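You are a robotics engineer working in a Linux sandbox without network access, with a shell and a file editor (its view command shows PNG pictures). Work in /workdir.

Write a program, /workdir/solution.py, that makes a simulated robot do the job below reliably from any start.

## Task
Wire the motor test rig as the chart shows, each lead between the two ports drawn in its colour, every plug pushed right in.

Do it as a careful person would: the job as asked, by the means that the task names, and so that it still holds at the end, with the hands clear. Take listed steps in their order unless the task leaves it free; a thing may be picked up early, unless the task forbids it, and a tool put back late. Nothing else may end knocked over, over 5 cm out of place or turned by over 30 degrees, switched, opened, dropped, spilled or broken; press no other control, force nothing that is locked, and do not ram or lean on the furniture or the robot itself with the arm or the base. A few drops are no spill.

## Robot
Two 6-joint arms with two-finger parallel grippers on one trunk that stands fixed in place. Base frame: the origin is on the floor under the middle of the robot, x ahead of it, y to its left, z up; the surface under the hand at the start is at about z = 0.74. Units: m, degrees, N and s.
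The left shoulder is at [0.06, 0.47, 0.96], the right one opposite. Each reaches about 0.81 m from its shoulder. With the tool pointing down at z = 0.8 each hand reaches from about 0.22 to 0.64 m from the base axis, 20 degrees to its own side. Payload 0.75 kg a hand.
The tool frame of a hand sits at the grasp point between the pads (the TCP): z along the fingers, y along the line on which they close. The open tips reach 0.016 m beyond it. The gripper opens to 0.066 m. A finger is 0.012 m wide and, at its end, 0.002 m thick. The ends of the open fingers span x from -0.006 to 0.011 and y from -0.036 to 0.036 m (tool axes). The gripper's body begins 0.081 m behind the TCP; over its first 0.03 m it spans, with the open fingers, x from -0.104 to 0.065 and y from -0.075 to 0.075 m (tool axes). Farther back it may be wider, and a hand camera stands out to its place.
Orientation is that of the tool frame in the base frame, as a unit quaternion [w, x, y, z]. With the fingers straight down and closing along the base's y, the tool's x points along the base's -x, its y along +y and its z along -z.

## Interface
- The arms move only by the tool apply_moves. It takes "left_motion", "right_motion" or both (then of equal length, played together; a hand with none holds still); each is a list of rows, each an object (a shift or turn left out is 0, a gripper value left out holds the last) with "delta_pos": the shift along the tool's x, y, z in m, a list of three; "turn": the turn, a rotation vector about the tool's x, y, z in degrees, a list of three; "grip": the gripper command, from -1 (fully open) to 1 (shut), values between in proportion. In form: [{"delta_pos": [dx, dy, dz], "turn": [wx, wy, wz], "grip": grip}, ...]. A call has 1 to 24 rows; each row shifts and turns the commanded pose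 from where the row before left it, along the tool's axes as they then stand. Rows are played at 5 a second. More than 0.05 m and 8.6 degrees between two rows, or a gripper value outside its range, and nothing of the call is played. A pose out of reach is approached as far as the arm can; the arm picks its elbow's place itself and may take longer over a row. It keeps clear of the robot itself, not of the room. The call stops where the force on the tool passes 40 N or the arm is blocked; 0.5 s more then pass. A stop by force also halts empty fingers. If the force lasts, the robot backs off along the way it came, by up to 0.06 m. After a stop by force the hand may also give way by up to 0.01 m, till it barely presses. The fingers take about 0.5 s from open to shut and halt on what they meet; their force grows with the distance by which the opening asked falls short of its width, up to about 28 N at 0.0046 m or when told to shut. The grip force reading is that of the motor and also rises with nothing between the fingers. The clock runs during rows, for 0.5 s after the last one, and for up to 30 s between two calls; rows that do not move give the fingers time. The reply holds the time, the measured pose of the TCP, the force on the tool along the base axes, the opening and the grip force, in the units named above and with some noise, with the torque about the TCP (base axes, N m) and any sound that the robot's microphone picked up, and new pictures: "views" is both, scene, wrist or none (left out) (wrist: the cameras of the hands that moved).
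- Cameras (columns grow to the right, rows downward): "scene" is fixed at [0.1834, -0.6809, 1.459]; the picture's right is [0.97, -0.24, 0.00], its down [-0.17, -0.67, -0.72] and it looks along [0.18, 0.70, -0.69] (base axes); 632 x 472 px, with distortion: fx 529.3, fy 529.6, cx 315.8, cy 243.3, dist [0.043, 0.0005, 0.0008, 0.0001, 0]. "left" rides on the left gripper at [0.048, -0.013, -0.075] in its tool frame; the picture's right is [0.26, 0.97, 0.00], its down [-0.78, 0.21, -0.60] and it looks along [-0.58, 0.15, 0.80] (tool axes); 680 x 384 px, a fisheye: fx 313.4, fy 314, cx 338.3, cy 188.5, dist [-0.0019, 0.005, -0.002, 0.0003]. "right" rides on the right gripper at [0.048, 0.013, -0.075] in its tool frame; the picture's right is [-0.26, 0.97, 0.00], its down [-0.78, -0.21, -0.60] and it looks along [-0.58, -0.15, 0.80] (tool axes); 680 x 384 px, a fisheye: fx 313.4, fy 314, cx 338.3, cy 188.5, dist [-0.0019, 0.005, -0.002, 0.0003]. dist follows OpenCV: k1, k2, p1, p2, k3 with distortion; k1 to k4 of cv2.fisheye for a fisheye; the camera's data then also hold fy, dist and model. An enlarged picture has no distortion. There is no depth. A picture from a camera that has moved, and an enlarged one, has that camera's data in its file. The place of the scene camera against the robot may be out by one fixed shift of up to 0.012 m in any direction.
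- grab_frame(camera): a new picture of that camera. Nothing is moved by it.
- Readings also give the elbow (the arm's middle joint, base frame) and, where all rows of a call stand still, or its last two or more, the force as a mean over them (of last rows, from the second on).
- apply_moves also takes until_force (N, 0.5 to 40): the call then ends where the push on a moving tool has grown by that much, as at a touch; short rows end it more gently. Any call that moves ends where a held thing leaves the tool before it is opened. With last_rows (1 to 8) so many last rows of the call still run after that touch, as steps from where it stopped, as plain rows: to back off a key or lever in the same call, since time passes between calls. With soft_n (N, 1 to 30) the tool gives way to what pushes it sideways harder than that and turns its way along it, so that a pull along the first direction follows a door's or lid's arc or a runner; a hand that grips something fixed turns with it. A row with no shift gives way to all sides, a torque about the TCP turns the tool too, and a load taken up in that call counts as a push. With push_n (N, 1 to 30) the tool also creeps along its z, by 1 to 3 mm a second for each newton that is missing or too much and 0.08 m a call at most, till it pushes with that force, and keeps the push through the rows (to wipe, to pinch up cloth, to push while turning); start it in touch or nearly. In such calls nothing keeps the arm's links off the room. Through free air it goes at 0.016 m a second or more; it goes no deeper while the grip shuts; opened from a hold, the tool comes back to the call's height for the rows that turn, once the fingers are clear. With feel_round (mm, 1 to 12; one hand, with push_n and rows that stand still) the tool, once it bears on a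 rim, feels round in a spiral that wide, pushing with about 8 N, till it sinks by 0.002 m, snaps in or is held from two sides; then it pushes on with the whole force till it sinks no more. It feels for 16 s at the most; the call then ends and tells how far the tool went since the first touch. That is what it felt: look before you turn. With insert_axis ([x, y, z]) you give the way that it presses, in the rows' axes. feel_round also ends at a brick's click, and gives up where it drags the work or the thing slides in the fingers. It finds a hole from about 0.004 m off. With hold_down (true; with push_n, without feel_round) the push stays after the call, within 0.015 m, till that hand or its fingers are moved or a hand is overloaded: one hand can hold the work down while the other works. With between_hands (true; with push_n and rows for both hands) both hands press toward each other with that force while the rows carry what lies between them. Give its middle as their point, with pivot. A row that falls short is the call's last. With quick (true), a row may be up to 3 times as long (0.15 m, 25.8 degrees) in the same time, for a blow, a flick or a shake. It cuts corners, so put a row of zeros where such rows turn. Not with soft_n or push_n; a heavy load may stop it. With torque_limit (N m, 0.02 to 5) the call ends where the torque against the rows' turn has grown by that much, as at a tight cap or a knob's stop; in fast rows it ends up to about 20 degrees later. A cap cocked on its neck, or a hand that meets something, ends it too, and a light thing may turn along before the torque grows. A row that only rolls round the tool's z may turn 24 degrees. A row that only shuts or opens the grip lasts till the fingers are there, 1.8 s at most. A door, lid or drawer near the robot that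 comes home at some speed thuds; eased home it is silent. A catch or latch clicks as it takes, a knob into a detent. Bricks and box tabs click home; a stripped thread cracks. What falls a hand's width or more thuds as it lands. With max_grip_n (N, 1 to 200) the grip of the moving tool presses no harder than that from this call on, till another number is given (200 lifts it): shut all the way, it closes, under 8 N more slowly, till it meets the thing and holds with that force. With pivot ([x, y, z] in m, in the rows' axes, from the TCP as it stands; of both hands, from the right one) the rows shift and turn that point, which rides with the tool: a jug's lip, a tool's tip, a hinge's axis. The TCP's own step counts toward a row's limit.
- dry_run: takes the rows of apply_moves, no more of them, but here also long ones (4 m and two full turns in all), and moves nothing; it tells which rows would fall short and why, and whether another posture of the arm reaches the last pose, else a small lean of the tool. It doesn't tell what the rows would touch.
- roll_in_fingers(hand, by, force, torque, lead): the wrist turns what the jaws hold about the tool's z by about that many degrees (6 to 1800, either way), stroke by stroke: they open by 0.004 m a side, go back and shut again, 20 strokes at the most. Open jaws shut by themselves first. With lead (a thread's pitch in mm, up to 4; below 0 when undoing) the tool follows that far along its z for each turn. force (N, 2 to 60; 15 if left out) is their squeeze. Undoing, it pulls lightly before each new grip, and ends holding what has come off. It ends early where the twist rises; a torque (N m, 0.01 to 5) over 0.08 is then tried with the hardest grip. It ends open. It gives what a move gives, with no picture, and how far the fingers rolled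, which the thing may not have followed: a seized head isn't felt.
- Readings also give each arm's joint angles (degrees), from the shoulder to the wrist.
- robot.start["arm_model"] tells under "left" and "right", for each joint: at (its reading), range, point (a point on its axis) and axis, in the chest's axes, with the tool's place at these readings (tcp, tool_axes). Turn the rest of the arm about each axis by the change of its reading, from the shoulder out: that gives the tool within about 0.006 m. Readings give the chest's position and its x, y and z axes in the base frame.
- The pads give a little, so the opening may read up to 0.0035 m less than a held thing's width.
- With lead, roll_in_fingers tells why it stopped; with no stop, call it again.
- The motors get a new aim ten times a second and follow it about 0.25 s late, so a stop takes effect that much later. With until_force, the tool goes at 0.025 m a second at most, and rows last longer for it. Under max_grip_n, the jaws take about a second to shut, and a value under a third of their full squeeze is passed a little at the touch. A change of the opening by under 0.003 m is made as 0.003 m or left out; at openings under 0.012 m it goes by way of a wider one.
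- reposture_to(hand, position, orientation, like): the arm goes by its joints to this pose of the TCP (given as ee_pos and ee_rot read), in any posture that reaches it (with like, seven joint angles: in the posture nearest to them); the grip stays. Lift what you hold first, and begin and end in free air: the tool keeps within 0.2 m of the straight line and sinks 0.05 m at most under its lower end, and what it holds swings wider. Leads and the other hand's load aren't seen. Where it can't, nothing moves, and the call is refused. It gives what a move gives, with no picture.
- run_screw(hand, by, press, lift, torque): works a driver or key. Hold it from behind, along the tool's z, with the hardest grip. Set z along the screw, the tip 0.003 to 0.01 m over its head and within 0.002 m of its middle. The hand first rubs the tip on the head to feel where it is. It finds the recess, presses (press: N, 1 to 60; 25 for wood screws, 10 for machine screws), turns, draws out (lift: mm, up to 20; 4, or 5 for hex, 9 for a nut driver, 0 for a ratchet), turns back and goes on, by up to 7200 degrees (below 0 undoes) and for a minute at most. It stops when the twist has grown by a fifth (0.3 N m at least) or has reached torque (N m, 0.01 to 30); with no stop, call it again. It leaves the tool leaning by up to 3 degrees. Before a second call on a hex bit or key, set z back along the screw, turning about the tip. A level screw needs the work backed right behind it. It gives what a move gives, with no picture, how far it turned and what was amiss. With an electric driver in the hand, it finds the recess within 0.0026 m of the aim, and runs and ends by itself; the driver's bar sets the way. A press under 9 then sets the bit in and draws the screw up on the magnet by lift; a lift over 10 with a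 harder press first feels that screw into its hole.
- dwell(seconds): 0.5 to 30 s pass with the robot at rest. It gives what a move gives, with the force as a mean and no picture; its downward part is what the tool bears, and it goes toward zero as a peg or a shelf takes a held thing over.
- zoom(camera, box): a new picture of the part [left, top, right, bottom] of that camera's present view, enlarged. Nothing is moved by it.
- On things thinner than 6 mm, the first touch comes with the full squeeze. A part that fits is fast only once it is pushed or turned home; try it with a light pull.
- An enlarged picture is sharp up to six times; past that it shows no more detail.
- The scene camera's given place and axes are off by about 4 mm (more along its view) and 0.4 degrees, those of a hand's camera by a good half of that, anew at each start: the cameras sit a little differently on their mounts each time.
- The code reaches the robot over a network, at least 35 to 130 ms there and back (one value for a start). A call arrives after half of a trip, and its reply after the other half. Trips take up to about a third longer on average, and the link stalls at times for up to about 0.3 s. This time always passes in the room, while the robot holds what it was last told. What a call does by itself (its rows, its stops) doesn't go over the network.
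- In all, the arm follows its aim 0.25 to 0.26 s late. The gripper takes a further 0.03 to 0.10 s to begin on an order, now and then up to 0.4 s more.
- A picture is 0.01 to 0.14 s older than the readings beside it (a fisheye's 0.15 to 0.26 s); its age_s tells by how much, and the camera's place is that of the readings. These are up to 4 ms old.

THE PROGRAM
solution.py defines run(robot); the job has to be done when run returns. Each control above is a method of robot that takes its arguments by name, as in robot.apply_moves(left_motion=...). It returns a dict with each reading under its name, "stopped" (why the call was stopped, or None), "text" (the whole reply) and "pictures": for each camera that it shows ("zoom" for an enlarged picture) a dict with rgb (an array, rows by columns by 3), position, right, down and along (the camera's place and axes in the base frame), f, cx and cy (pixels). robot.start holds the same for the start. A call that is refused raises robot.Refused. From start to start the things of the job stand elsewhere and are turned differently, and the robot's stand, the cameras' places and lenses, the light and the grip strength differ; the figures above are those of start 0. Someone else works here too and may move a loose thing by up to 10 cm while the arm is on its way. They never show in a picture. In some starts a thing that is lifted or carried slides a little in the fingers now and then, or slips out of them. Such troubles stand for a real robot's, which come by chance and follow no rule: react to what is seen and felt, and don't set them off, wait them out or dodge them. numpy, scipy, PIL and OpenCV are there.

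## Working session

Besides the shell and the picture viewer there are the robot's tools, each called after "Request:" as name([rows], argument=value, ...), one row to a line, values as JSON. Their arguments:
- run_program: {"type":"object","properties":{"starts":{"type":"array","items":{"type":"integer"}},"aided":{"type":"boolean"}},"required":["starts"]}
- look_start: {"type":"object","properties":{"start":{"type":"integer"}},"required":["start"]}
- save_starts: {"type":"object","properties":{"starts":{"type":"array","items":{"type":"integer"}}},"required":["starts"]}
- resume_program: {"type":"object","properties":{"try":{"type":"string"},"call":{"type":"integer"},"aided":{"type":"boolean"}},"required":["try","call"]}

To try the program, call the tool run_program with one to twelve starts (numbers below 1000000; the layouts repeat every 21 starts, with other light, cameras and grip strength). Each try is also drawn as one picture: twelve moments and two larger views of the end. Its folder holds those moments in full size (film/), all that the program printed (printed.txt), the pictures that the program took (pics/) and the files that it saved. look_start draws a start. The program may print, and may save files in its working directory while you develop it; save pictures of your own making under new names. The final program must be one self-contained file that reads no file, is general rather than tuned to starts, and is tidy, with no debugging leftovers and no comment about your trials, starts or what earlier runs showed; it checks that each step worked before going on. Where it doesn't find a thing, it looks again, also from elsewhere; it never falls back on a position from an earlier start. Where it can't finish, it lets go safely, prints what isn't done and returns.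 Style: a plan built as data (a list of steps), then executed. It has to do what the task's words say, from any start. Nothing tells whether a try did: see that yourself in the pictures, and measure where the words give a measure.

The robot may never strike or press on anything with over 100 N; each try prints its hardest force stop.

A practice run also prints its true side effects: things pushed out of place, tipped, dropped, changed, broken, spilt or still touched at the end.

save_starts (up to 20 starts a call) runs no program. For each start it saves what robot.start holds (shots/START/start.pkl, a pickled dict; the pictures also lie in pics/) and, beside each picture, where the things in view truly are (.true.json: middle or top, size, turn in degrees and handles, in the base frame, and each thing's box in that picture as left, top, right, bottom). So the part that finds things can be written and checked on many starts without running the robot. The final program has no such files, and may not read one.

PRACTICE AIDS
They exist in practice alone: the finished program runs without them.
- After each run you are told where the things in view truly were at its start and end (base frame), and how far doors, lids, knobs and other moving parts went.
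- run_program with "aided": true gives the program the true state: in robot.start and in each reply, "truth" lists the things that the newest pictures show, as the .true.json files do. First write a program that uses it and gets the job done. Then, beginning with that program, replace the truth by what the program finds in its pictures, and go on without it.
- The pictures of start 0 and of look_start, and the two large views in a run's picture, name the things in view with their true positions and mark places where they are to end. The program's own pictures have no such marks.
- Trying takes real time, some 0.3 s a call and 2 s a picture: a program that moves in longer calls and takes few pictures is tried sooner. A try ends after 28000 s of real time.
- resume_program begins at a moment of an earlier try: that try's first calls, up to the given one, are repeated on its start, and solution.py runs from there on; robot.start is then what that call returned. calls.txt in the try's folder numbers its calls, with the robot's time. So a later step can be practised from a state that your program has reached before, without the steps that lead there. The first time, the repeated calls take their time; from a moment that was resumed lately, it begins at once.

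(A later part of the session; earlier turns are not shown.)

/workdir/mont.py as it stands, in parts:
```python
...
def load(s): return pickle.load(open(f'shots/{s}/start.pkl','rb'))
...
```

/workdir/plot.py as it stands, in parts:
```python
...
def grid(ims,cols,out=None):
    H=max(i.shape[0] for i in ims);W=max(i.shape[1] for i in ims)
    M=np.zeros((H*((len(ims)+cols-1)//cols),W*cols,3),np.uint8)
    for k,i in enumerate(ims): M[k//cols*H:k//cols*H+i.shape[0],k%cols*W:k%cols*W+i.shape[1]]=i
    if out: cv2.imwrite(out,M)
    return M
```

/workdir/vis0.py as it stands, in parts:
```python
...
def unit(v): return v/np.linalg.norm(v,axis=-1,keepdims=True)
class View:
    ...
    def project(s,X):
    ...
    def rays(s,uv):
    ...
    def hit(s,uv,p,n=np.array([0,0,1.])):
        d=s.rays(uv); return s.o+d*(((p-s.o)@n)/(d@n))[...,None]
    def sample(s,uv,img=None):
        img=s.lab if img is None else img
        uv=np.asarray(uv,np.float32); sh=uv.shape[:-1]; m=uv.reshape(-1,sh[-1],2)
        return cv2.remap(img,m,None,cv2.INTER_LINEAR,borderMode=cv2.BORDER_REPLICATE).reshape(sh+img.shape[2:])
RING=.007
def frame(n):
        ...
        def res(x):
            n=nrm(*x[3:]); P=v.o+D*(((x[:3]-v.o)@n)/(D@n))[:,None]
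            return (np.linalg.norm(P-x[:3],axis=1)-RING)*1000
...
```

View /workdir/v/a.png

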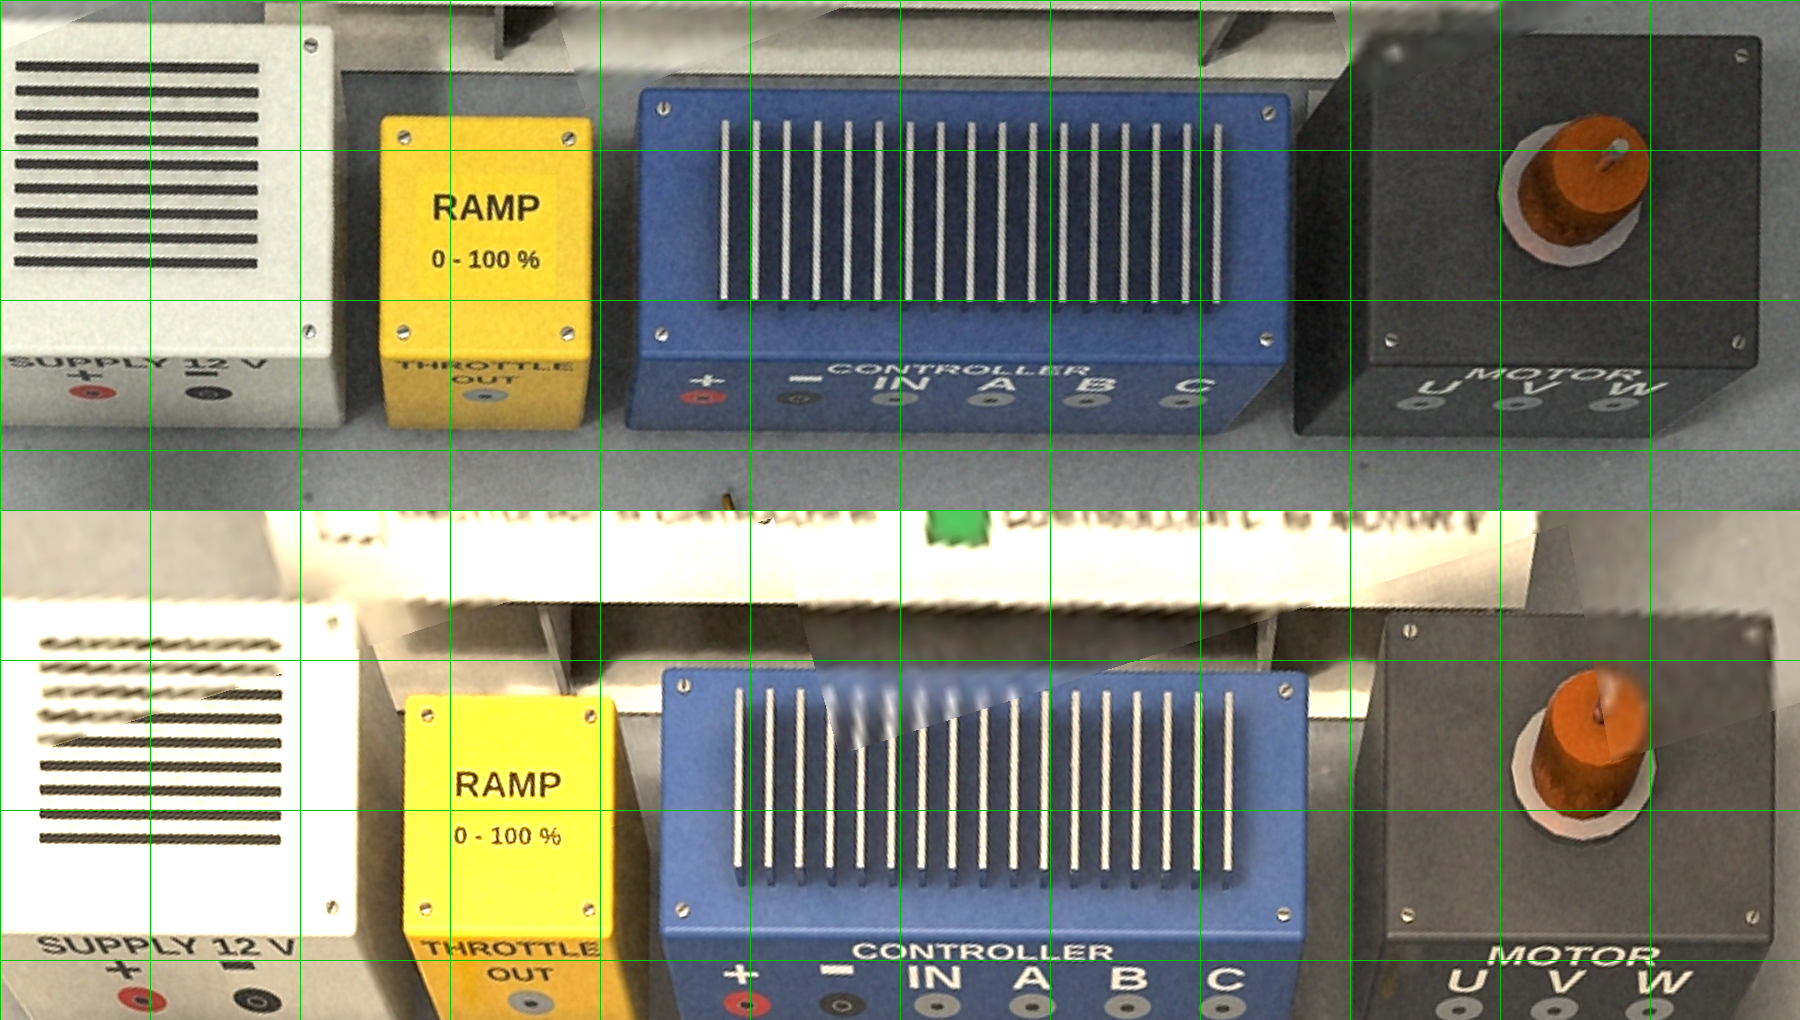

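```bash
cd /workdir; sed -i 's/^RING=.007/RING=.00815/' vis0.py; cat > vis1.py <<'E'
from vis0 import *
import json
def loadv(f):
    p=json.load(open(f[:-3]+'json')); p['rgb']=cv2.imread(f)[:,:,::-1].copy(); return View(p)
def plug_parts(L=.028,rr=.0015,pl=.016,pr=.002,cl=.012,r0=.0045,r1=.0028):
    h=.006-rr
    body=np.array([[x,y,z] for x in(-L/2+rr,L/2-rr) for y in(-h,h) for z in(-h,h)])
    pin=np.array([[L/2,0,0],[L/2+pl-pr,0,0]])
    t=np.linspace(0,2*np.pi,12,endpoint=False)
    cone=np.r_[np.c_[t*0-L/2,r0*np.cos(t),r0*np.sin(t)],np.c_[t*0-L/2-cl,r1*np.cos(t),r1*np.sin(t)]]
    return [(body,rr),(pin,pr),(cone,0.)]
def outline(v,C,r,step=.0008):
    """points on the silhouette of the hull of balls: centres, outward normals"""
    d=unit(C.mean(0)-v.o); a=unit(np.cross(d,[.3,.5,.1])); b=np.cross(d,a)
    uv=((C-v.o)@np.c_[a,b]/((C-v.o)@d)[:,None]).astype(np.float32)
    H=C[cv2.convexHull(uv*1000,returnPoints=False)[:,0]]
    N=unit(np.cross(np.roll(H,-1,0)-v.o,H-v.o)); P=[];Q=[]
    for i in range(len(H)):
        A,B=H[i],H[(i+1)%len(H)]; e=unit(A-v.o)
        k=max(1,int(np.linalg.norm(np.cross(B-A,e))/step)); t=(np.arange(k)+.5)/k
        P.append(A+t[:,None]*(B-A)); Q.append(np.repeat(N[i][None],k,0))
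        an=np.arccos(np.clip(N[i-1]@N[i],-1,1)); k=int(an*r/step*2)
        if k:
            t=(np.arange(k)[:,None]+.5)/k*an; P.append(np.repeat(A[None],k,0)); Q.append(N[i-1]*np.cos(t)+np.cross(e,N[i-1])*np.sin(t))
    return np.concatenate(P),np.concatenate(Q)
def plug_outline(v,p,R,parts):
    O=[outline(v,p+C@R.T,r) for C,r in parts]; U=[v.project(c+n*r) for (c,n),(_,r) in zip(O,parts)]
    H=[cv2.convexHull(u.astype(np.float32)) for u in U]; px=v.f[0]/np.linalg.norm(p-v.o)*.0004
    out=[]
    for i in range(3):
        keep=np.ones(len(U[i]),bool)
        for j in range(3):
            if j!=i: keep&=np.array([cv2.pointPolygonTest(H[j],tuple(map(float,u)),True)<-px for u in U[i]])
        out.append((O[i][0][keep],O[i][1][keep],np.full(keep.sum(),parts[i][1]),np.full(keep.sum(),i)))
    return [np.concatenate(a) for a in zip(*out)]
def find_edges(v,X,N,span,K=31):
    t=np.linspace(-span,span,K); P=v.sample(v.project(X[:,None]+N[:,None]*t[:,None]))
    g=np.linalg.norm((P[:,2:]-P[:,:-2])*[1,1.5,1.5],axis=-1); i=np.clip(g.argmax(1),1,K-4); k=np.arange(len(X))
    den=g[k,i-1]-2*g[k,i]+g[k,i+1]; off=np.clip(.5*(g[k,i-1]-g[k,i+1])/np.minimum(den,-1e-6),-1,1)
    return t[i+1]+off*(t[1]-t[0]),g[k,i]/(2*(t[1]-t[0]))/1000
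def fit_plug(v,p,R,parts,spans=(.003,.002,.0015,.001,.001,.0007)):
    for span in spans:
        C,N,r,part=plug_outline(v,p,R,parts); d,g=find_edges(v,C+N*r[:,None],N,span)
        A=np.c_[N,np.cross(C-p,N)]; x=np.zeros(6); w0=np.minimum(g/np.median(g),1)
        for _ in range(6):
            w=w0/(1+((d-A@x)/(span*.2))**2)
            x=np.linalg.solve(A.T@(A*w[:,None])+np.diag([.01]*3+[1e-5]*3),A.T@(w*d))
        p=p+x[:3];R=Rot.from_rotvec(x[3:]).as_matrix()@R
    return p,R,(C+N*(r+d)[:,None],d-A@x,part,N)
def draw_plug(v,p,R,parts,im,S=1):
    C,N,r,part=plug_outline(v,p,R,parts)
    for u in v.project(C+N*r[:,None]): cv2.circle(im,tuple(np.round(((u+.5)*S-.5)*16).astype(int)),16,(255,0,255),-1,cv2.LINE_AA,4)
E
cat > t.py <<'E'
from vis1 import *; from plot import grid
np.set_printoptions(precision=2,suppress=True,linewidth=200)
T=[('003_start0/pics/015_zoom',(1110-680,1020-680),0),('005_start0/pics/072_zoom',(315,375),-25),('005_start0/pics/081_zoom',(1040-680,360),-25),('005_start0/pics/089_zoom',(362,1040-680),-12),('005_start0/pics/017_zoom',None,-13),('005_start0/pics/021_zoom',None,-13)]
ims=[]
for f,uv,yaw in T:
    v=loadv(f'runs/{f}.png')
    if uv is None:
        m=(v.lab[...,2]<-20).astype(np.uint8); dt=cv2.distanceTransform(m,cv2.DIST_L2,5); uv=np.argwhere(dt>dt.max()*.9).mean(0)[::-1]
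    else: uv=679-np.array(uv)
    p=v.o+v.rays(uv)*(.095 if '015' not in f and '017' not in f else .11); R=Rot.from_euler('z',yaw,degrees=True).as_matrix()
    kw=dict(pl=.014,pr=.00175) if yaw in(-25,-12) else {}
    parts=plug_parts(**kw)
    p,R,(X,e,part,N)=fit_plug(v,p,R,parts,(.004,.004,.003,.003,.002,.0015,.001,.001,.0007))
    print(f,p*1000,Rot.from_matrix(R).as_euler('ZYX',degrees=True),[np.median(e[part==i])*1000 for i in range(3)],np.median(np.abs(e))*1000)
    im=cv2.convertScaleAbs(cv2.resize(v.rgb[:,:,::-1],None,fx=1.6,fy=1.6,interpolation=cv2.INTER_CUBIC),alpha=1.4); draw_plug(v,p,R,parts,im,1.6)
    u=(v.project(p)*1.6).astype(int); ims.append(im[max(0,u[1]-330):u[1]+290,max(0,u[0]-220):u[0]+220][::-1,::-1])
grid(ims,3,'v/a.png')
E
python3 t.py
```

```text
003_start0/pics/015_zoom [400.28 148.42 744.68] [-2.36 -0.56  0.03] [np.float64(0.02475313001884334), np.float64(-0.012589163490470413), np.float64(-0.3052408352502677)] 0.10833776249142058
005_start0/pics/072_zoom [ 430.11 -180.98  743.22] [-19.91  -4.26   2.79] [np.float64(0.01226882408227852), np.float64(-0.04292111266074536), np.float64(-0.09114247382388811)] 0.0635355916386825
005_start0/pics/081_zoom [ 426.09 -182.81  783.16] [-23.84  -5.43  -0.78] [np.float64(0.00771055503072029), np.float64(-0.024950625152364042), np.float64(-0.03186202213824458)] 0.10385302558903622
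005_start0/pics/089_zoom [ 459.91 -173.83  773.89] [-13.71  -3.87  -0.19] [np.float64(0.01353691142088811), np.float64(-0.03850587416602754), np.float64(-0.05921858877207215)] 0.07807249247417908
005_start0/pics/017_zoom [ 380.11 -284.27  748.5 ] [-11.82  11.56 -10.8 ] [np.float64(0.011262165927707186), np.float64(-0.10093145670386694), np.float64(-0.036915534701351824)] 0.171165264536966
005_start0/pics/021_zoom [ 381.18 -282.59  749.01] [-10.71   7.29  -9.72] [np.float64(-0.0007908429622300862), np.float64(-0.4320988049867547), np.float64(-0.17548516593456678)] 0.11695101362098809
```

View /workdir/v/a.png

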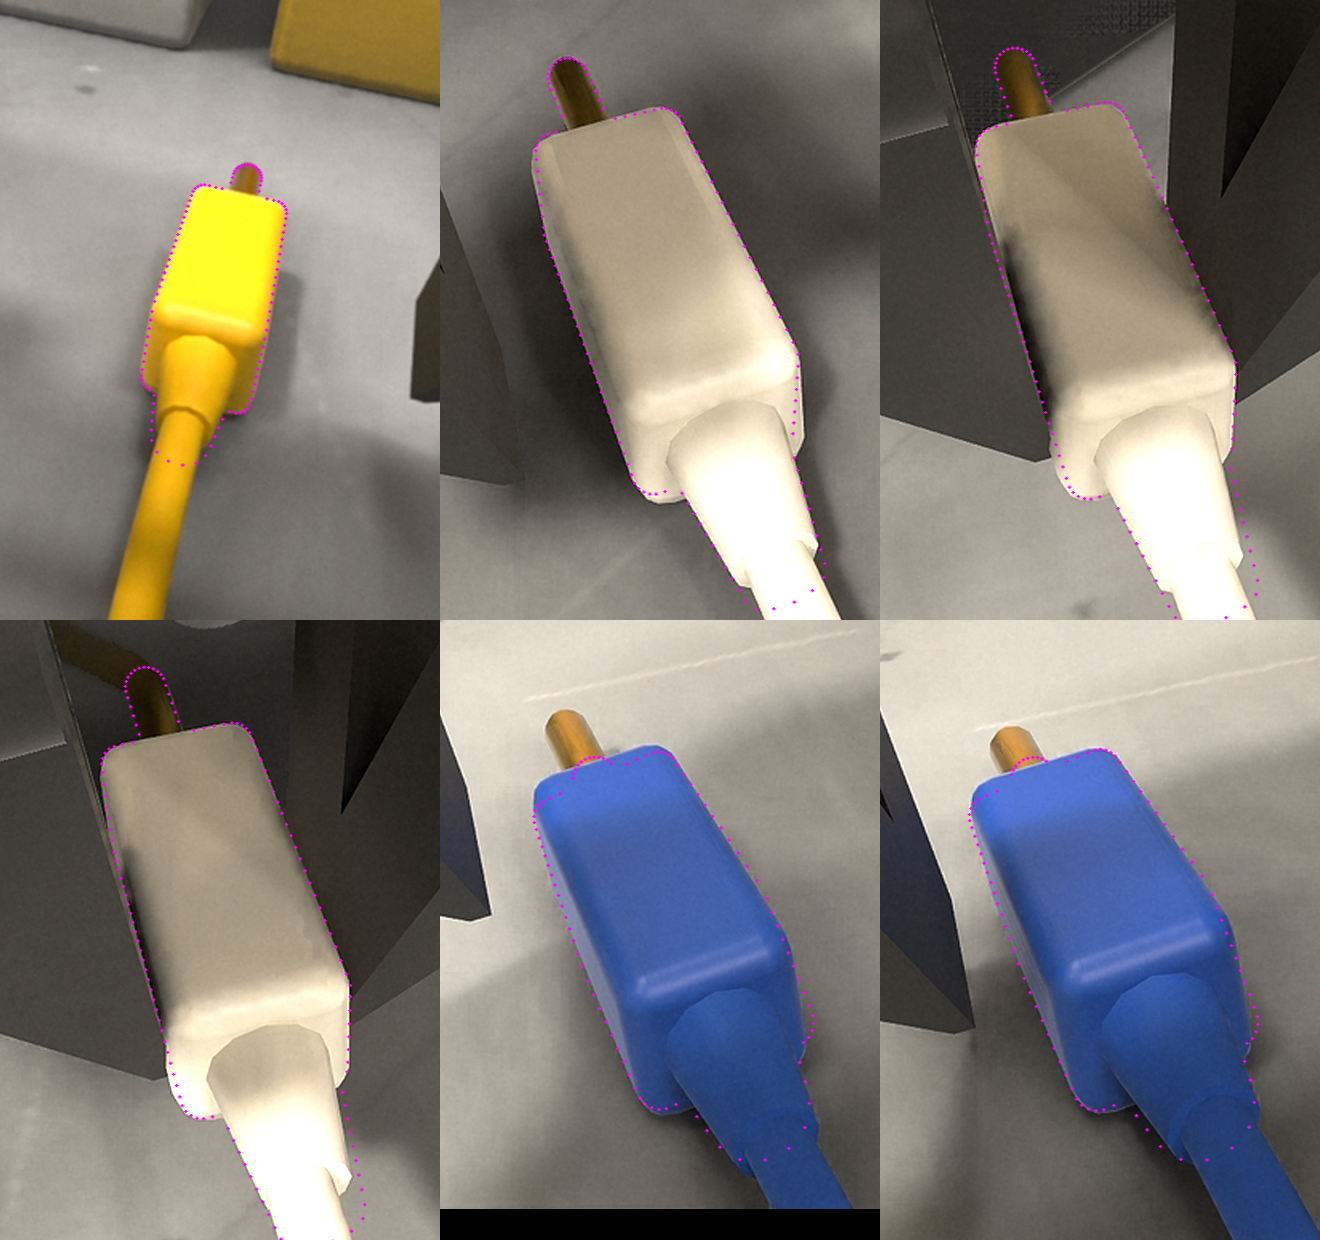

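```bash
cd /workdir; cat > t.py <<'E'
from vis1 import *; from plot import grid
import glob
np.set_printoptions(precision=2,suppress=True,linewidth=200)
def truth(s):
    th={}
    for f in glob.glob(f'shots/{s}/pics/*.true.json'):
        for t in json.load(open(f))['things']:
            if 'plug' in t['name']: th[tuple(t['centre'])]=(t['name'].split()[0],np.array(t['centre']),np.radians(t['yaw']+90))
    return list(th.values())
rows=[]
for s in (0,1,3,15,16,11):
    st,D=pickle.load(open(f'runs/007_start{s}/data.pkl','rb'))
    V=[View(D[i][2]) for i in (1,2,3)]; row=[]
    for name,c,yaw in sorted(truth(s),key=lambda a:a[0]):
        v=min(V,key=lambda v:np.abs(v.project(c)-[316,236]).max())
        a=np.array([np.cos(yaw),np.sin(yaw),0]);b=np.array([-a[1],a[0],0])
        U,W=np.meshgrid(np.arange(25,-25,-.3),np.arange(40,-55,-.3))
        row.append(v.sample(v.project(c+(W[...,None]*a+U[...,None]*b)/1000),v.rgb)[:,:,::-1])
    rows+=row+[row[0]*0]*(10-len(row))
grid(rows[:10]+rows[30:50],10,'v/a.png')
E
python3 t.py; sed -n '/^def truth/,/return list/p' t.py > truth.py; sed -i '1i import glob,json,numpy as np' truth.py
```

```text
(no output)
```

View /workdir/v/a.png

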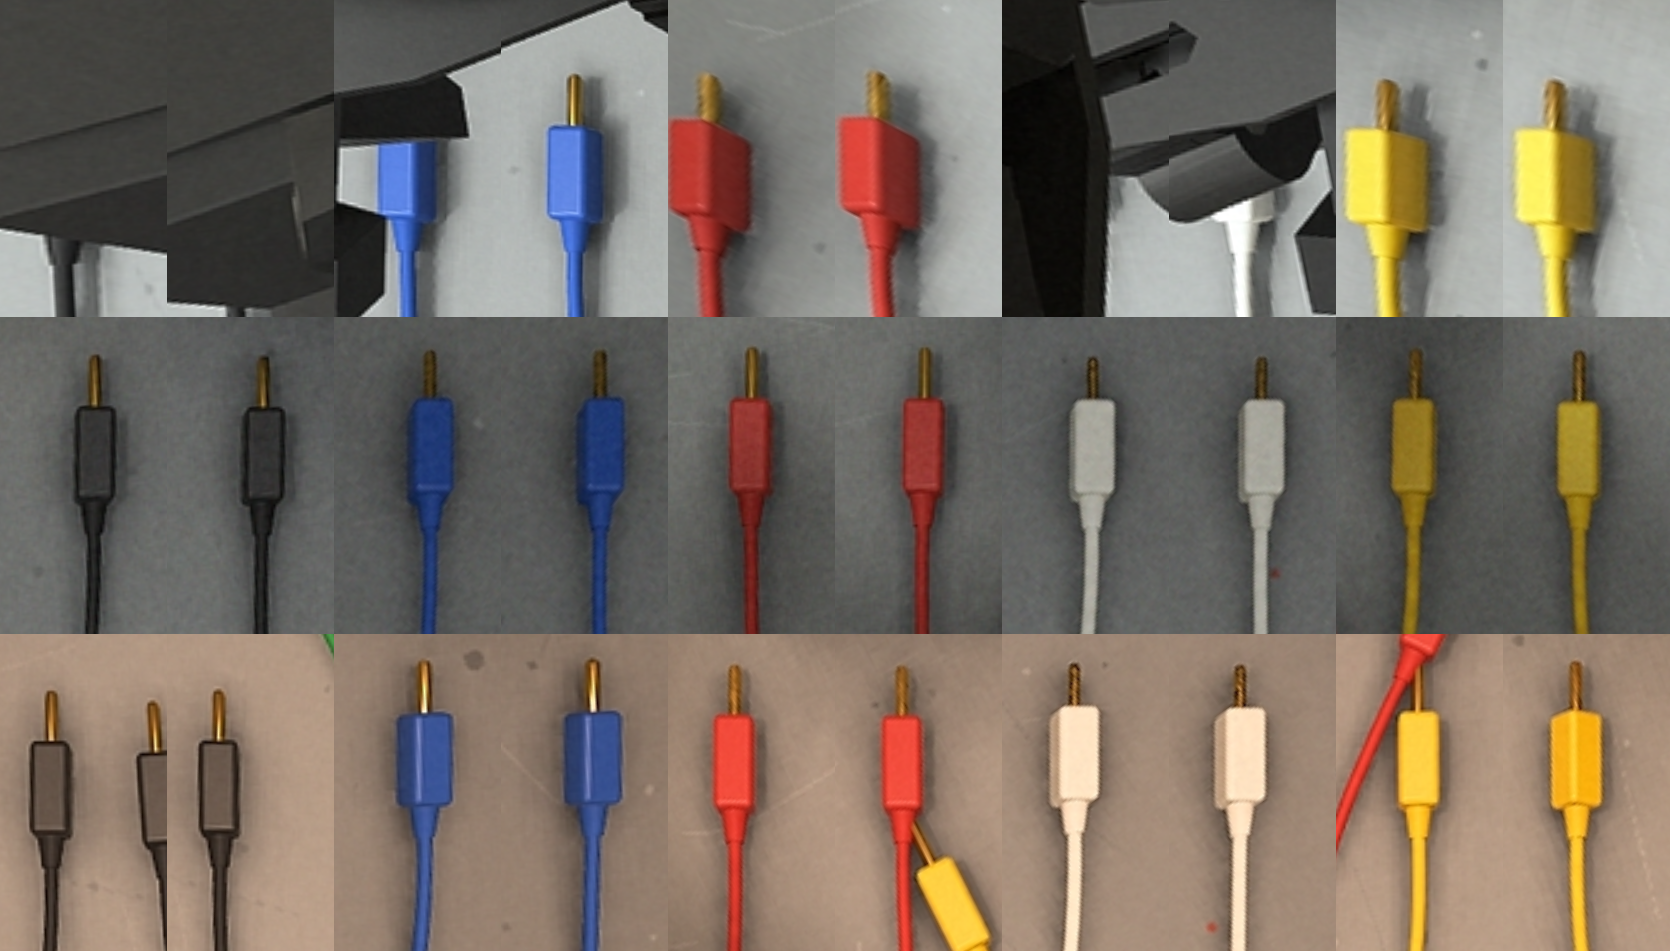

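```bash
cd /workdir; cat > vis2.py <<'E'
from vis0 import *
import json
from functools import lru_cache
TABLE=.74
COLOURS=('red','black','white','yellow','blue','green')
def loadv(f):
    p=json.load(open(f[:-3]+'json')); p['rgb']=cv2.imread(f)[:,:,::-1].copy(); return View(p)
def rz(a): return Rot.from_euler('z',a,degrees=True).as_matrix()
def ramp(x,a,b): return np.clip((x-a)/(b-a),0,1)
DIM=dict(L=.028,rr=.0015,pl=.016,pr=.002,plw=.014,prw=.00175,cl=.010,r0=.0043,r1=.0027)
def plug_parts(colour):
    D=DIM;L=D['L'];rr=D['rr'];h=.006-rr
    pl,pr=(D['plw'],D['prw']) if colour=='white' else (D['pl'],D['pr'])
    body=np.array([[x,y,z] for x in(-L/2+rr,L/2-rr) for y in(-h,h) for z in(-h,h)])
    pin=np.array([[L/2,0,0],[L/2+pl-pr,0,0]])
    t=np.linspace(0,2*np.pi,12,endpoint=False)
    cone=np.r_[np.c_[t*0-L/2,D['r0']*np.cos(t),D['r0']*np.sin(t)],np.c_[t*0-L/2-D['cl'],D['r1']*np.cos(t),D['r1']*np.sin(t)]]
    cord=np.array([[-L/2,0,0],[-L/2-.02,0,0]])
    return [(body,rr),(pin,pr),(cone,0.),(cord,.002)]
def outline(o,C,r,step):
    d=unit(C.mean(0)-o); a=unit(np.cross(d,[.3,.5,.1])); B=np.c_[a,np.cross(d,a)]
    uv=((C-o)@B/((C-o)@d)[:,None]).astype(np.float32)
    H=C[cv2.convexHull(uv*1000,returnPoints=False)[:,0]]; H2=np.roll(H,-1,0)
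    N=unit(np.cross(H2-o,H-o)); E=unit(H-o); P=[];Q=[]
    count=np.linalg.norm(np.cross(H2-H,E),axis=1)/step; Np=np.roll(N,1,0); T=np.cross(E,Np); turn=np.arccos(np.clip((N*Np).sum(1),-1,1))
    for i in range(len(H)):
        k=int(count[i]+.5); t=(np.arange(k)[:,None]+.5)/max(k,1)
        P.append(H[i]+t*(H2[i]-H[i])); Q.append(np.repeat(N[i][None],k,0))
        k=int(turn[i]*r/step*1.5+.5); t=(np.arange(k)[:,None]+.5)/max(k,1)*turn[i]
        P.append(np.repeat(H[i][None],k,0)); Q.append(Np[i]*np.cos(t)+T[i]*np.sin(t))
    Q=np.concatenate(Q)
    return np.concatenate(P)+Q*r,Q
def plug_outline(o,p,R,colour,step=.0008):
    O=[outline(o,p+C@R.T,r,step) for C,r in plug_parts(colour)]
    out=[]
    for i in range(3):
        X,N=O[i]; keep=np.ones(len(X),bool)
        for j,(Y,M) in enumerate(O):
            if j!=i: keep&=((X-o)@M.T).max(1)>.0005
        out.append((X[keep],N[keep],np.full(keep.sum(),i)))
    return [np.concatenate(a) for a in zip(*out)]
def table_grey(v):
    h,w=v.rgb.shape[:2]; px=v.rgb[4::8,4::8].reshape(-1,3).astype(float)+1
    uv=np.stack(np.meshgrid(np.arange(4,w,8),np.arange(4,h,8)),-1).reshape(-1,2)
    P=v.hit(uv,np.array([0,0,TABLE])); ok=(v.rays(uv)[:,2]<0)&(P[:,0]>.2)&(P[:,0]<.56)&(px.min(1)>.5*px.max(1))&(px.max(1)<250)
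    px=px[ok] if ok.sum()>50 else px
    lum=px.sum(1); px=px[lum>=.6*np.percentile(lum,90)]
    return np.median(px,0)
def cues(v):
    if hasattr(v,'cue'): return v.cue
    I=(cv2.GaussianBlur(v.rgb,(0,0),.7).astype(np.float32)+3)/table_grey(v).astype(np.float32)
    r,g,b=I[...,0],I[...,1],I[...,2]; top=I.max(2)+.12; sat=(I.max(2)-I.min(2))/top; lum=np.log(I.mean(2))
    warm=(g-b)/np.maximum(r-b,.02)
    v.cue=dict(red=ramp((r-g)/top,.15,.4)*ramp(warm,.45,.25),green=ramp((g-np.maximum(r,b))/top,.08,.28),blue=ramp((b-np.maximum(r,g))/top,.1,.3),
        yellow=ramp((r-b)/top,.25,.55)*ramp(warm,.35,.55),white=lum/.3,black=-lum/.45,brass=ramp((r-b)/top,.1,.35)*ramp(warm,.2,.4),plain=ramp(sat,.35,.2))
    return v.cue
def search(v,colour,p,rots,offs,edge=.0013):
    cue=cues(v); best=(-9,None,None,None); F=cue[colour]
    for R in rots:
        X,N,part=plug_outline(v.o,p,R,colour,.002)
        uv=v.project(offs[:,None,None]+np.array([X-N*edge,X+N*edge]))
        b=part!=1; f=v.sample(uv[:,:,b],F); s=np.clip(f[:,0]-f[:,1],-.5,1).mean(1)
        inner=v.project(offs[:,None]+p+np.array([[x,0,0] for x in(-.02,-.01,-.005,0,.005,.01)])@R.T)
        fill=v.sample(inner,cue['plain'] if colour in('white','black') else F).mean(1)
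        pin=0*s
        if (~b).sum()>2:
            f=v.sample(uv[:,:,~b],cue['brass']); pin=(f[:,0]-f[:,1]).mean(1)
        t=(s+.4*pin)*fill; i=t.argmax()
        if t[i]>best[0]: best=(t[i],p+offs[i],R,(s[i],pin[i],fill[i]))
    return best
def grid2(a,b,ra,rb,step):
    U,W=np.meshgrid(np.arange(-ra,ra+1e-9,step),np.arange(-rb,rb+1e-9,step)); return U.reshape(-1,1)*a+W.reshape(-1,1)*b
def find_edges(v,X,N,span,cue=None,K=31):
    t=np.linspace(-span,span,K); S=X[:,None]+N[:,None]*t[:,None]; P=v.sample(v.project(S))
    g=np.linalg.norm((P[:,2:]-P[:,:-2])*[1,1.5,1.5],axis=-1)
    G=g
    if cue is not None:
        e=max(.0006,1.5*np.linalg.norm(X[0]-v.o)/v.f[0]); S=S[:,1:-1]
        G=g*ramp(cue(v.project(S-N[:,None]*e))-cue(v.project(S+N[:,None]*e)),-.1,.5)
    i=np.clip(G.argmax(1),2,K-5); k=np.arange(len(X)); st=G[k,i]
    i=i+np.stack([g[k,i-1],g[k,i],g[k,i+1]]).argmax(0)-1
    den=g[k,i-1]-2*g[k,i]+g[k,i+1]; off=np.clip(.5*(g[k,i-1]-g[k,i+1])/np.minimum(den,-1e-6),-1,1)
    return t[i+1]+off*(t[1]-t[0]),st/(2*(t[1]-t[0]))/1000
def fit_plug(v,colour,p0,R0,sig,spans=(.0025,.0018,.0012,.001,.0008)):
    cue=cues(v); p,R=p0,R0; px=np.linalg.norm(p-v.o)/v.f[0]
    W=np.kron(np.eye(2),R0); W=W@np.diag((.0006/np.array(sig))**2)@W.T
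    for span in spans:
        span=max(span,2.5*px)
        X,N,part=plug_outline(v.o,p,R,colour)
        d,g=find_edges(v,X,N,span,lambda uv:np.where((part==1)[:,None],v.sample(uv,cue['brass']),v.sample(uv,cue[colour])))
        A=np.c_[N,np.cross(X-p,N)]; x=np.zeros(6); w0=np.minimum(g/(np.median(g)+1e-6),1)*np.where(part==2,.3,1)
        x0=np.r_[p0-p,Rot.from_matrix(R0@R.T).as_rotvec()]
        for _ in range(6):
            w=w0/(1+((d-A@x)/(span*.2))**2)
            x=np.linalg.solve(A.T@(A*w[:,None])+W,A.T@(w*d)+W@x0)
        p=p+x[:3];R=Rot.from_rotvec(x[3:]).as_matrix()@R
    return p,R,(X,d-A@x,part,N,w0,A.T@(A*w[:,None]))
def seeds(v,colour,box,res=.001):
    X,Y=np.meshgrid(np.arange(box[0],box[1],res),np.arange(box[2],box[3],res)); P=np.stack([X,Y,X*0+TABLE+.006],-1)
    uv=v.project(P); h,w=v.rgb.shape[:2]; ok=(uv>2).all(-1)&(uv<[w-3,h-3]).all(-1)&(unit(P-v.o)[...,2]<-.3)
    cue=cues(v); F=v.sample(uv,cue[colour]); disc=lambda n:cv2.getStructuringElement(cv2.MORPH_ELLIPSE,(n,n))
    if colour in('white','black'): F=cv2.morphologyEx(F,cv2.MORPH_TOPHAT,disc(33))*v.sample(uv,cue['plain'])
    D=cv2.distanceTransform(((F>.4)&ok).astype(np.uint8),cv2.DIST_L2,5); D=cv2.GaussianBlur(D,(0,0),3)
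    pk=np.argwhere((D==cv2.dilate(D,disc(17)))&(D>2.3)&(D<13)); out=[]
    for i,j in pk:
        if all(np.linalg.norm(P[i,j]-o)>.01 for o in out): out.append(P[i,j])
    return out
def find_plugs(v,colour,box=(.15,.66,-.6,.65)):
    out=[]; ex,ey=np.eye(3)[:2]
    for p in seeds(v,colour,box):
        s,p,R,_=search(v,colour,p,[rz(a) for a in range(0,360,20)],grid2(ex,ey,.009,.009,.003),.0025)
        if s<.3: continue
        s,p,R,info=search(v,colour,p,[R@rz(a) for a in range(-15,16,5)],grid2(R[:,0],R[:,1],.004,.002,.001),max(.0013,1.5*np.linalg.norm(p-v.o)/v.f[0]))
        out.append((s,p,R,info))
    out.sort(key=lambda a:-a[0]); res=[]
    for a in out:
        if all(np.linalg.norm(a[1]-b[1])>.011 for b in res): res.append(a)
    return res
def draw_plug(v,p,R,colour,im,S=1,col=(255,0,255)):
    X,N,part=plug_outline(v.o,p,R,colour,.0008 if np.linalg.norm(p-v.o)/v.f[0]/S<.0003 else .003)
    for u in v.project(X): cv2.circle(im,tuple(np.round(((u+.5)*S-.5)*16).astype(int)),12,col,-1,cv2.LINE_AA,4)
E
cat > t.py <<'E'
from vis2 import *; from plot import grid; import time,sys
np.set_printoptions(precision=2,suppress=True,linewidth=200)
ims=[]
for s,i in ((0,4),(0,27),(15,6),(16,25),(16,27),(1,25),(3,16),(11,39),(16,44)):
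    st,D=pickle.load(open(f'runs/007_start{s}/data.pkl','rb')); v=View(D[i][2]); t=time.time()
    im=v.rgb[::-1,::-1,::-1].copy()
    for c in COLOURS:
        for sc,p,R,info in find_plugs(v,c):
            if sc<.45: continue
            a,b=np.array(im.shape[1::-1])-1-v.project([p-R[:,0]*.014,p+R[:,0]*.03])
            cv2.arrowedLine(im,tuple(a.astype(int)),tuple(b.astype(int)),(255,0,255),1,cv2.LINE_AA); cv2.putText(im,f'{c[:3]}{sc*100:.0f}',tuple(b.astype(int)-[18,5]),0,.38,(0,0,255) if sc>.8 else (255,255,0),1,cv2.LINE_AA)
    print(s,i,time.time()-t); ims.append(im[100:])
grid(ims,3,'v/a.png')
E
python3 t.py
```

```text
0 4 3.5163323879241943
0 27 5.6459128856658936
15 6 5.70627236366272
16 25 3.7584803104400635
16 27 5.2264745235443115
1 25 3.5249340534210205
3 16 2.855264186859131
11 39 3.686095714569092
16 44 2.4309792518615723
```

View /workdir/v/a.png

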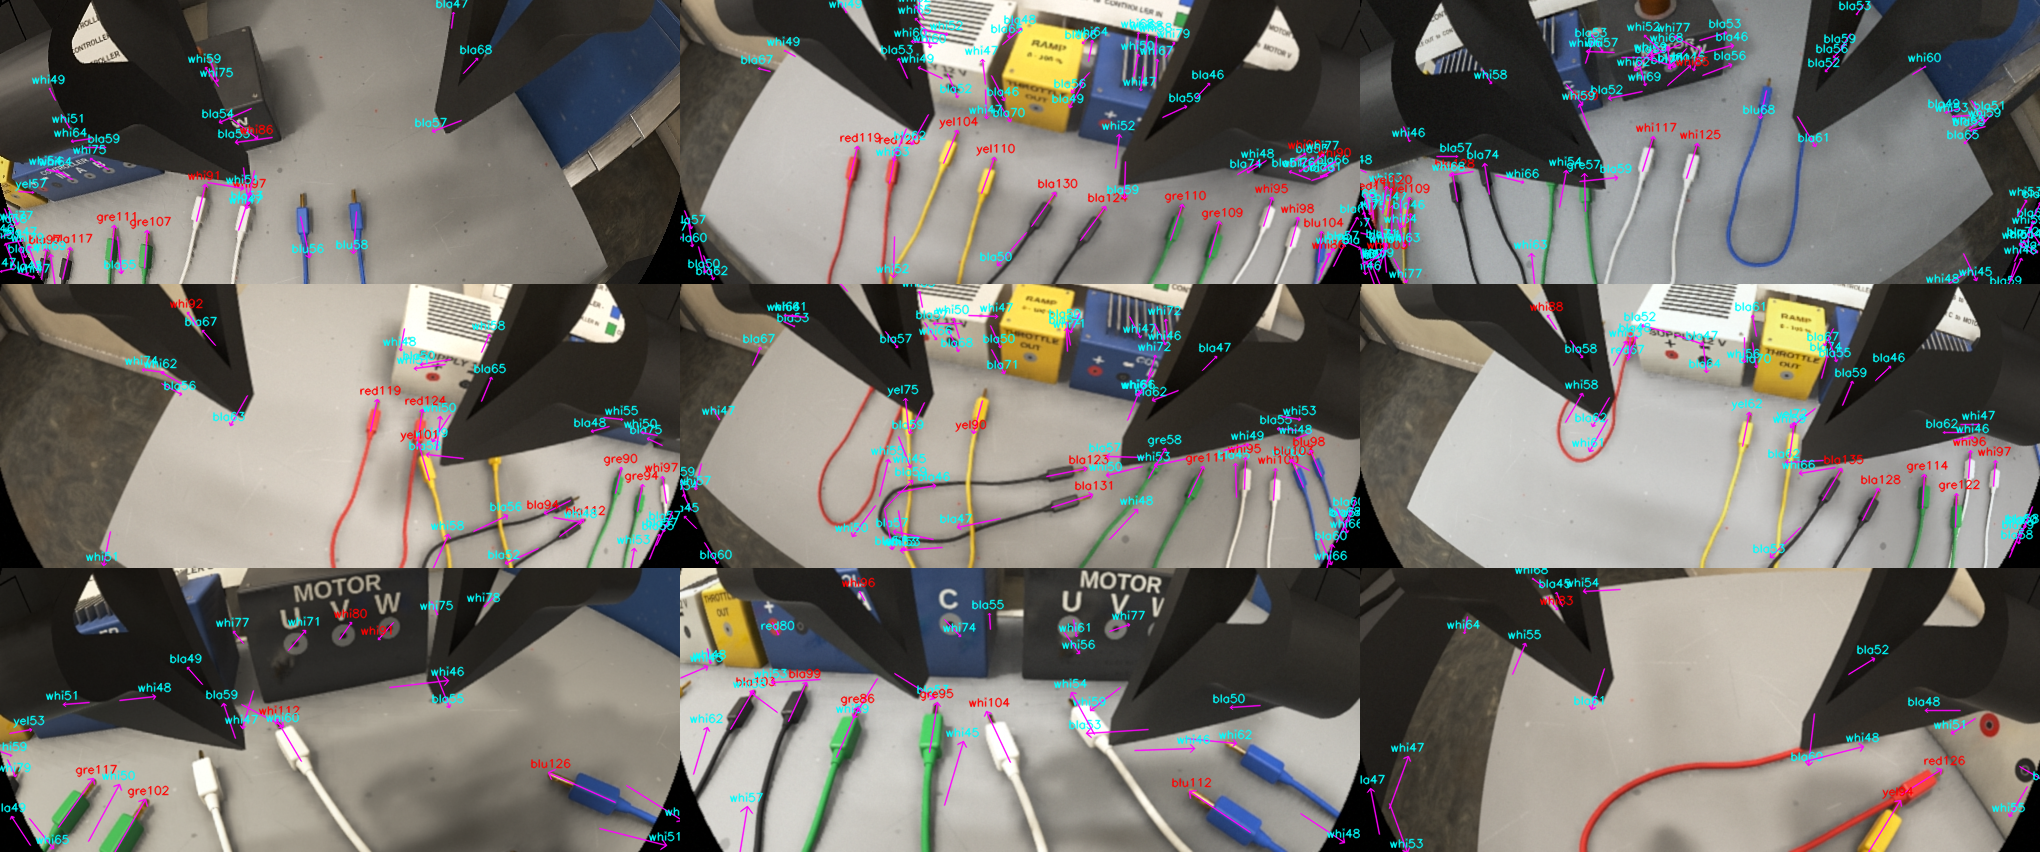

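```bash
cd /workdir; ls -la; ls runs; wc -l *.py
```

```text
total 92
drwxr-xr-x  7 agent agent 4096 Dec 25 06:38 .
drwxr-xr-x 22 root  root  4096 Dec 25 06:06 ..
-rw-r--r--  1 agent agent 1251 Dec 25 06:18 kin.py
-rw-r--r--  1 agent agent 1544 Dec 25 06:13 lib0.py
-rw-r--r--  1 agent agent 4527 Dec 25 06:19 lib1.py
-rw-r--r--  1 agent agent  713 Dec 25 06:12 mm.py
-rw-r--r--  1 agent agent  774 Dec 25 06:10 mont.py
drwxr-xr-x  2 agent agent 4096 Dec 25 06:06 pics
-rw-r--r--  1 agent agent 1267 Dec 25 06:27 plot.py
drwxr-xr-x 14 agent agent 4096 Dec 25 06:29 runs
drwxr-xr-x 22 agent agent 4096 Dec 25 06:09 shots
-rw-r--r--  1 agent agent 6294 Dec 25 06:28 solution.py
drwxr-xr-x  3 agent agent 4096 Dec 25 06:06 start0
-rw-r--r--  1 agent agent  817 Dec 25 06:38 t.py
-rw-r--r--  1 agent agent  312 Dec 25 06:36 truth.py
drwxr-xr-x  2 agent agent 4096 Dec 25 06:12 v
-rw-r--r--  1 agent agent 4375 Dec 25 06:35 vis0.py
-rw-r--r--  1 agent agent 3121 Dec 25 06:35 vis1.py
-rw-r--r--  1 agent agent 7232 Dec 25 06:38 vis2.py
002_start1
003_start0
004_start0
005_start0
006_start12
006_start7
007_start0
007_start1
007_start11
007_start15
007_start16
007_start3
   28 kin.py
   27 lib0.py
   88 lib1.py
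   16 mm.py
   13 mont.py
   21 plot.py
  113 solution.py
   13 t.py
    7 truth.py
   77 vis0.py
   52 vis1.py
  121 vis2.py
  576 total
```

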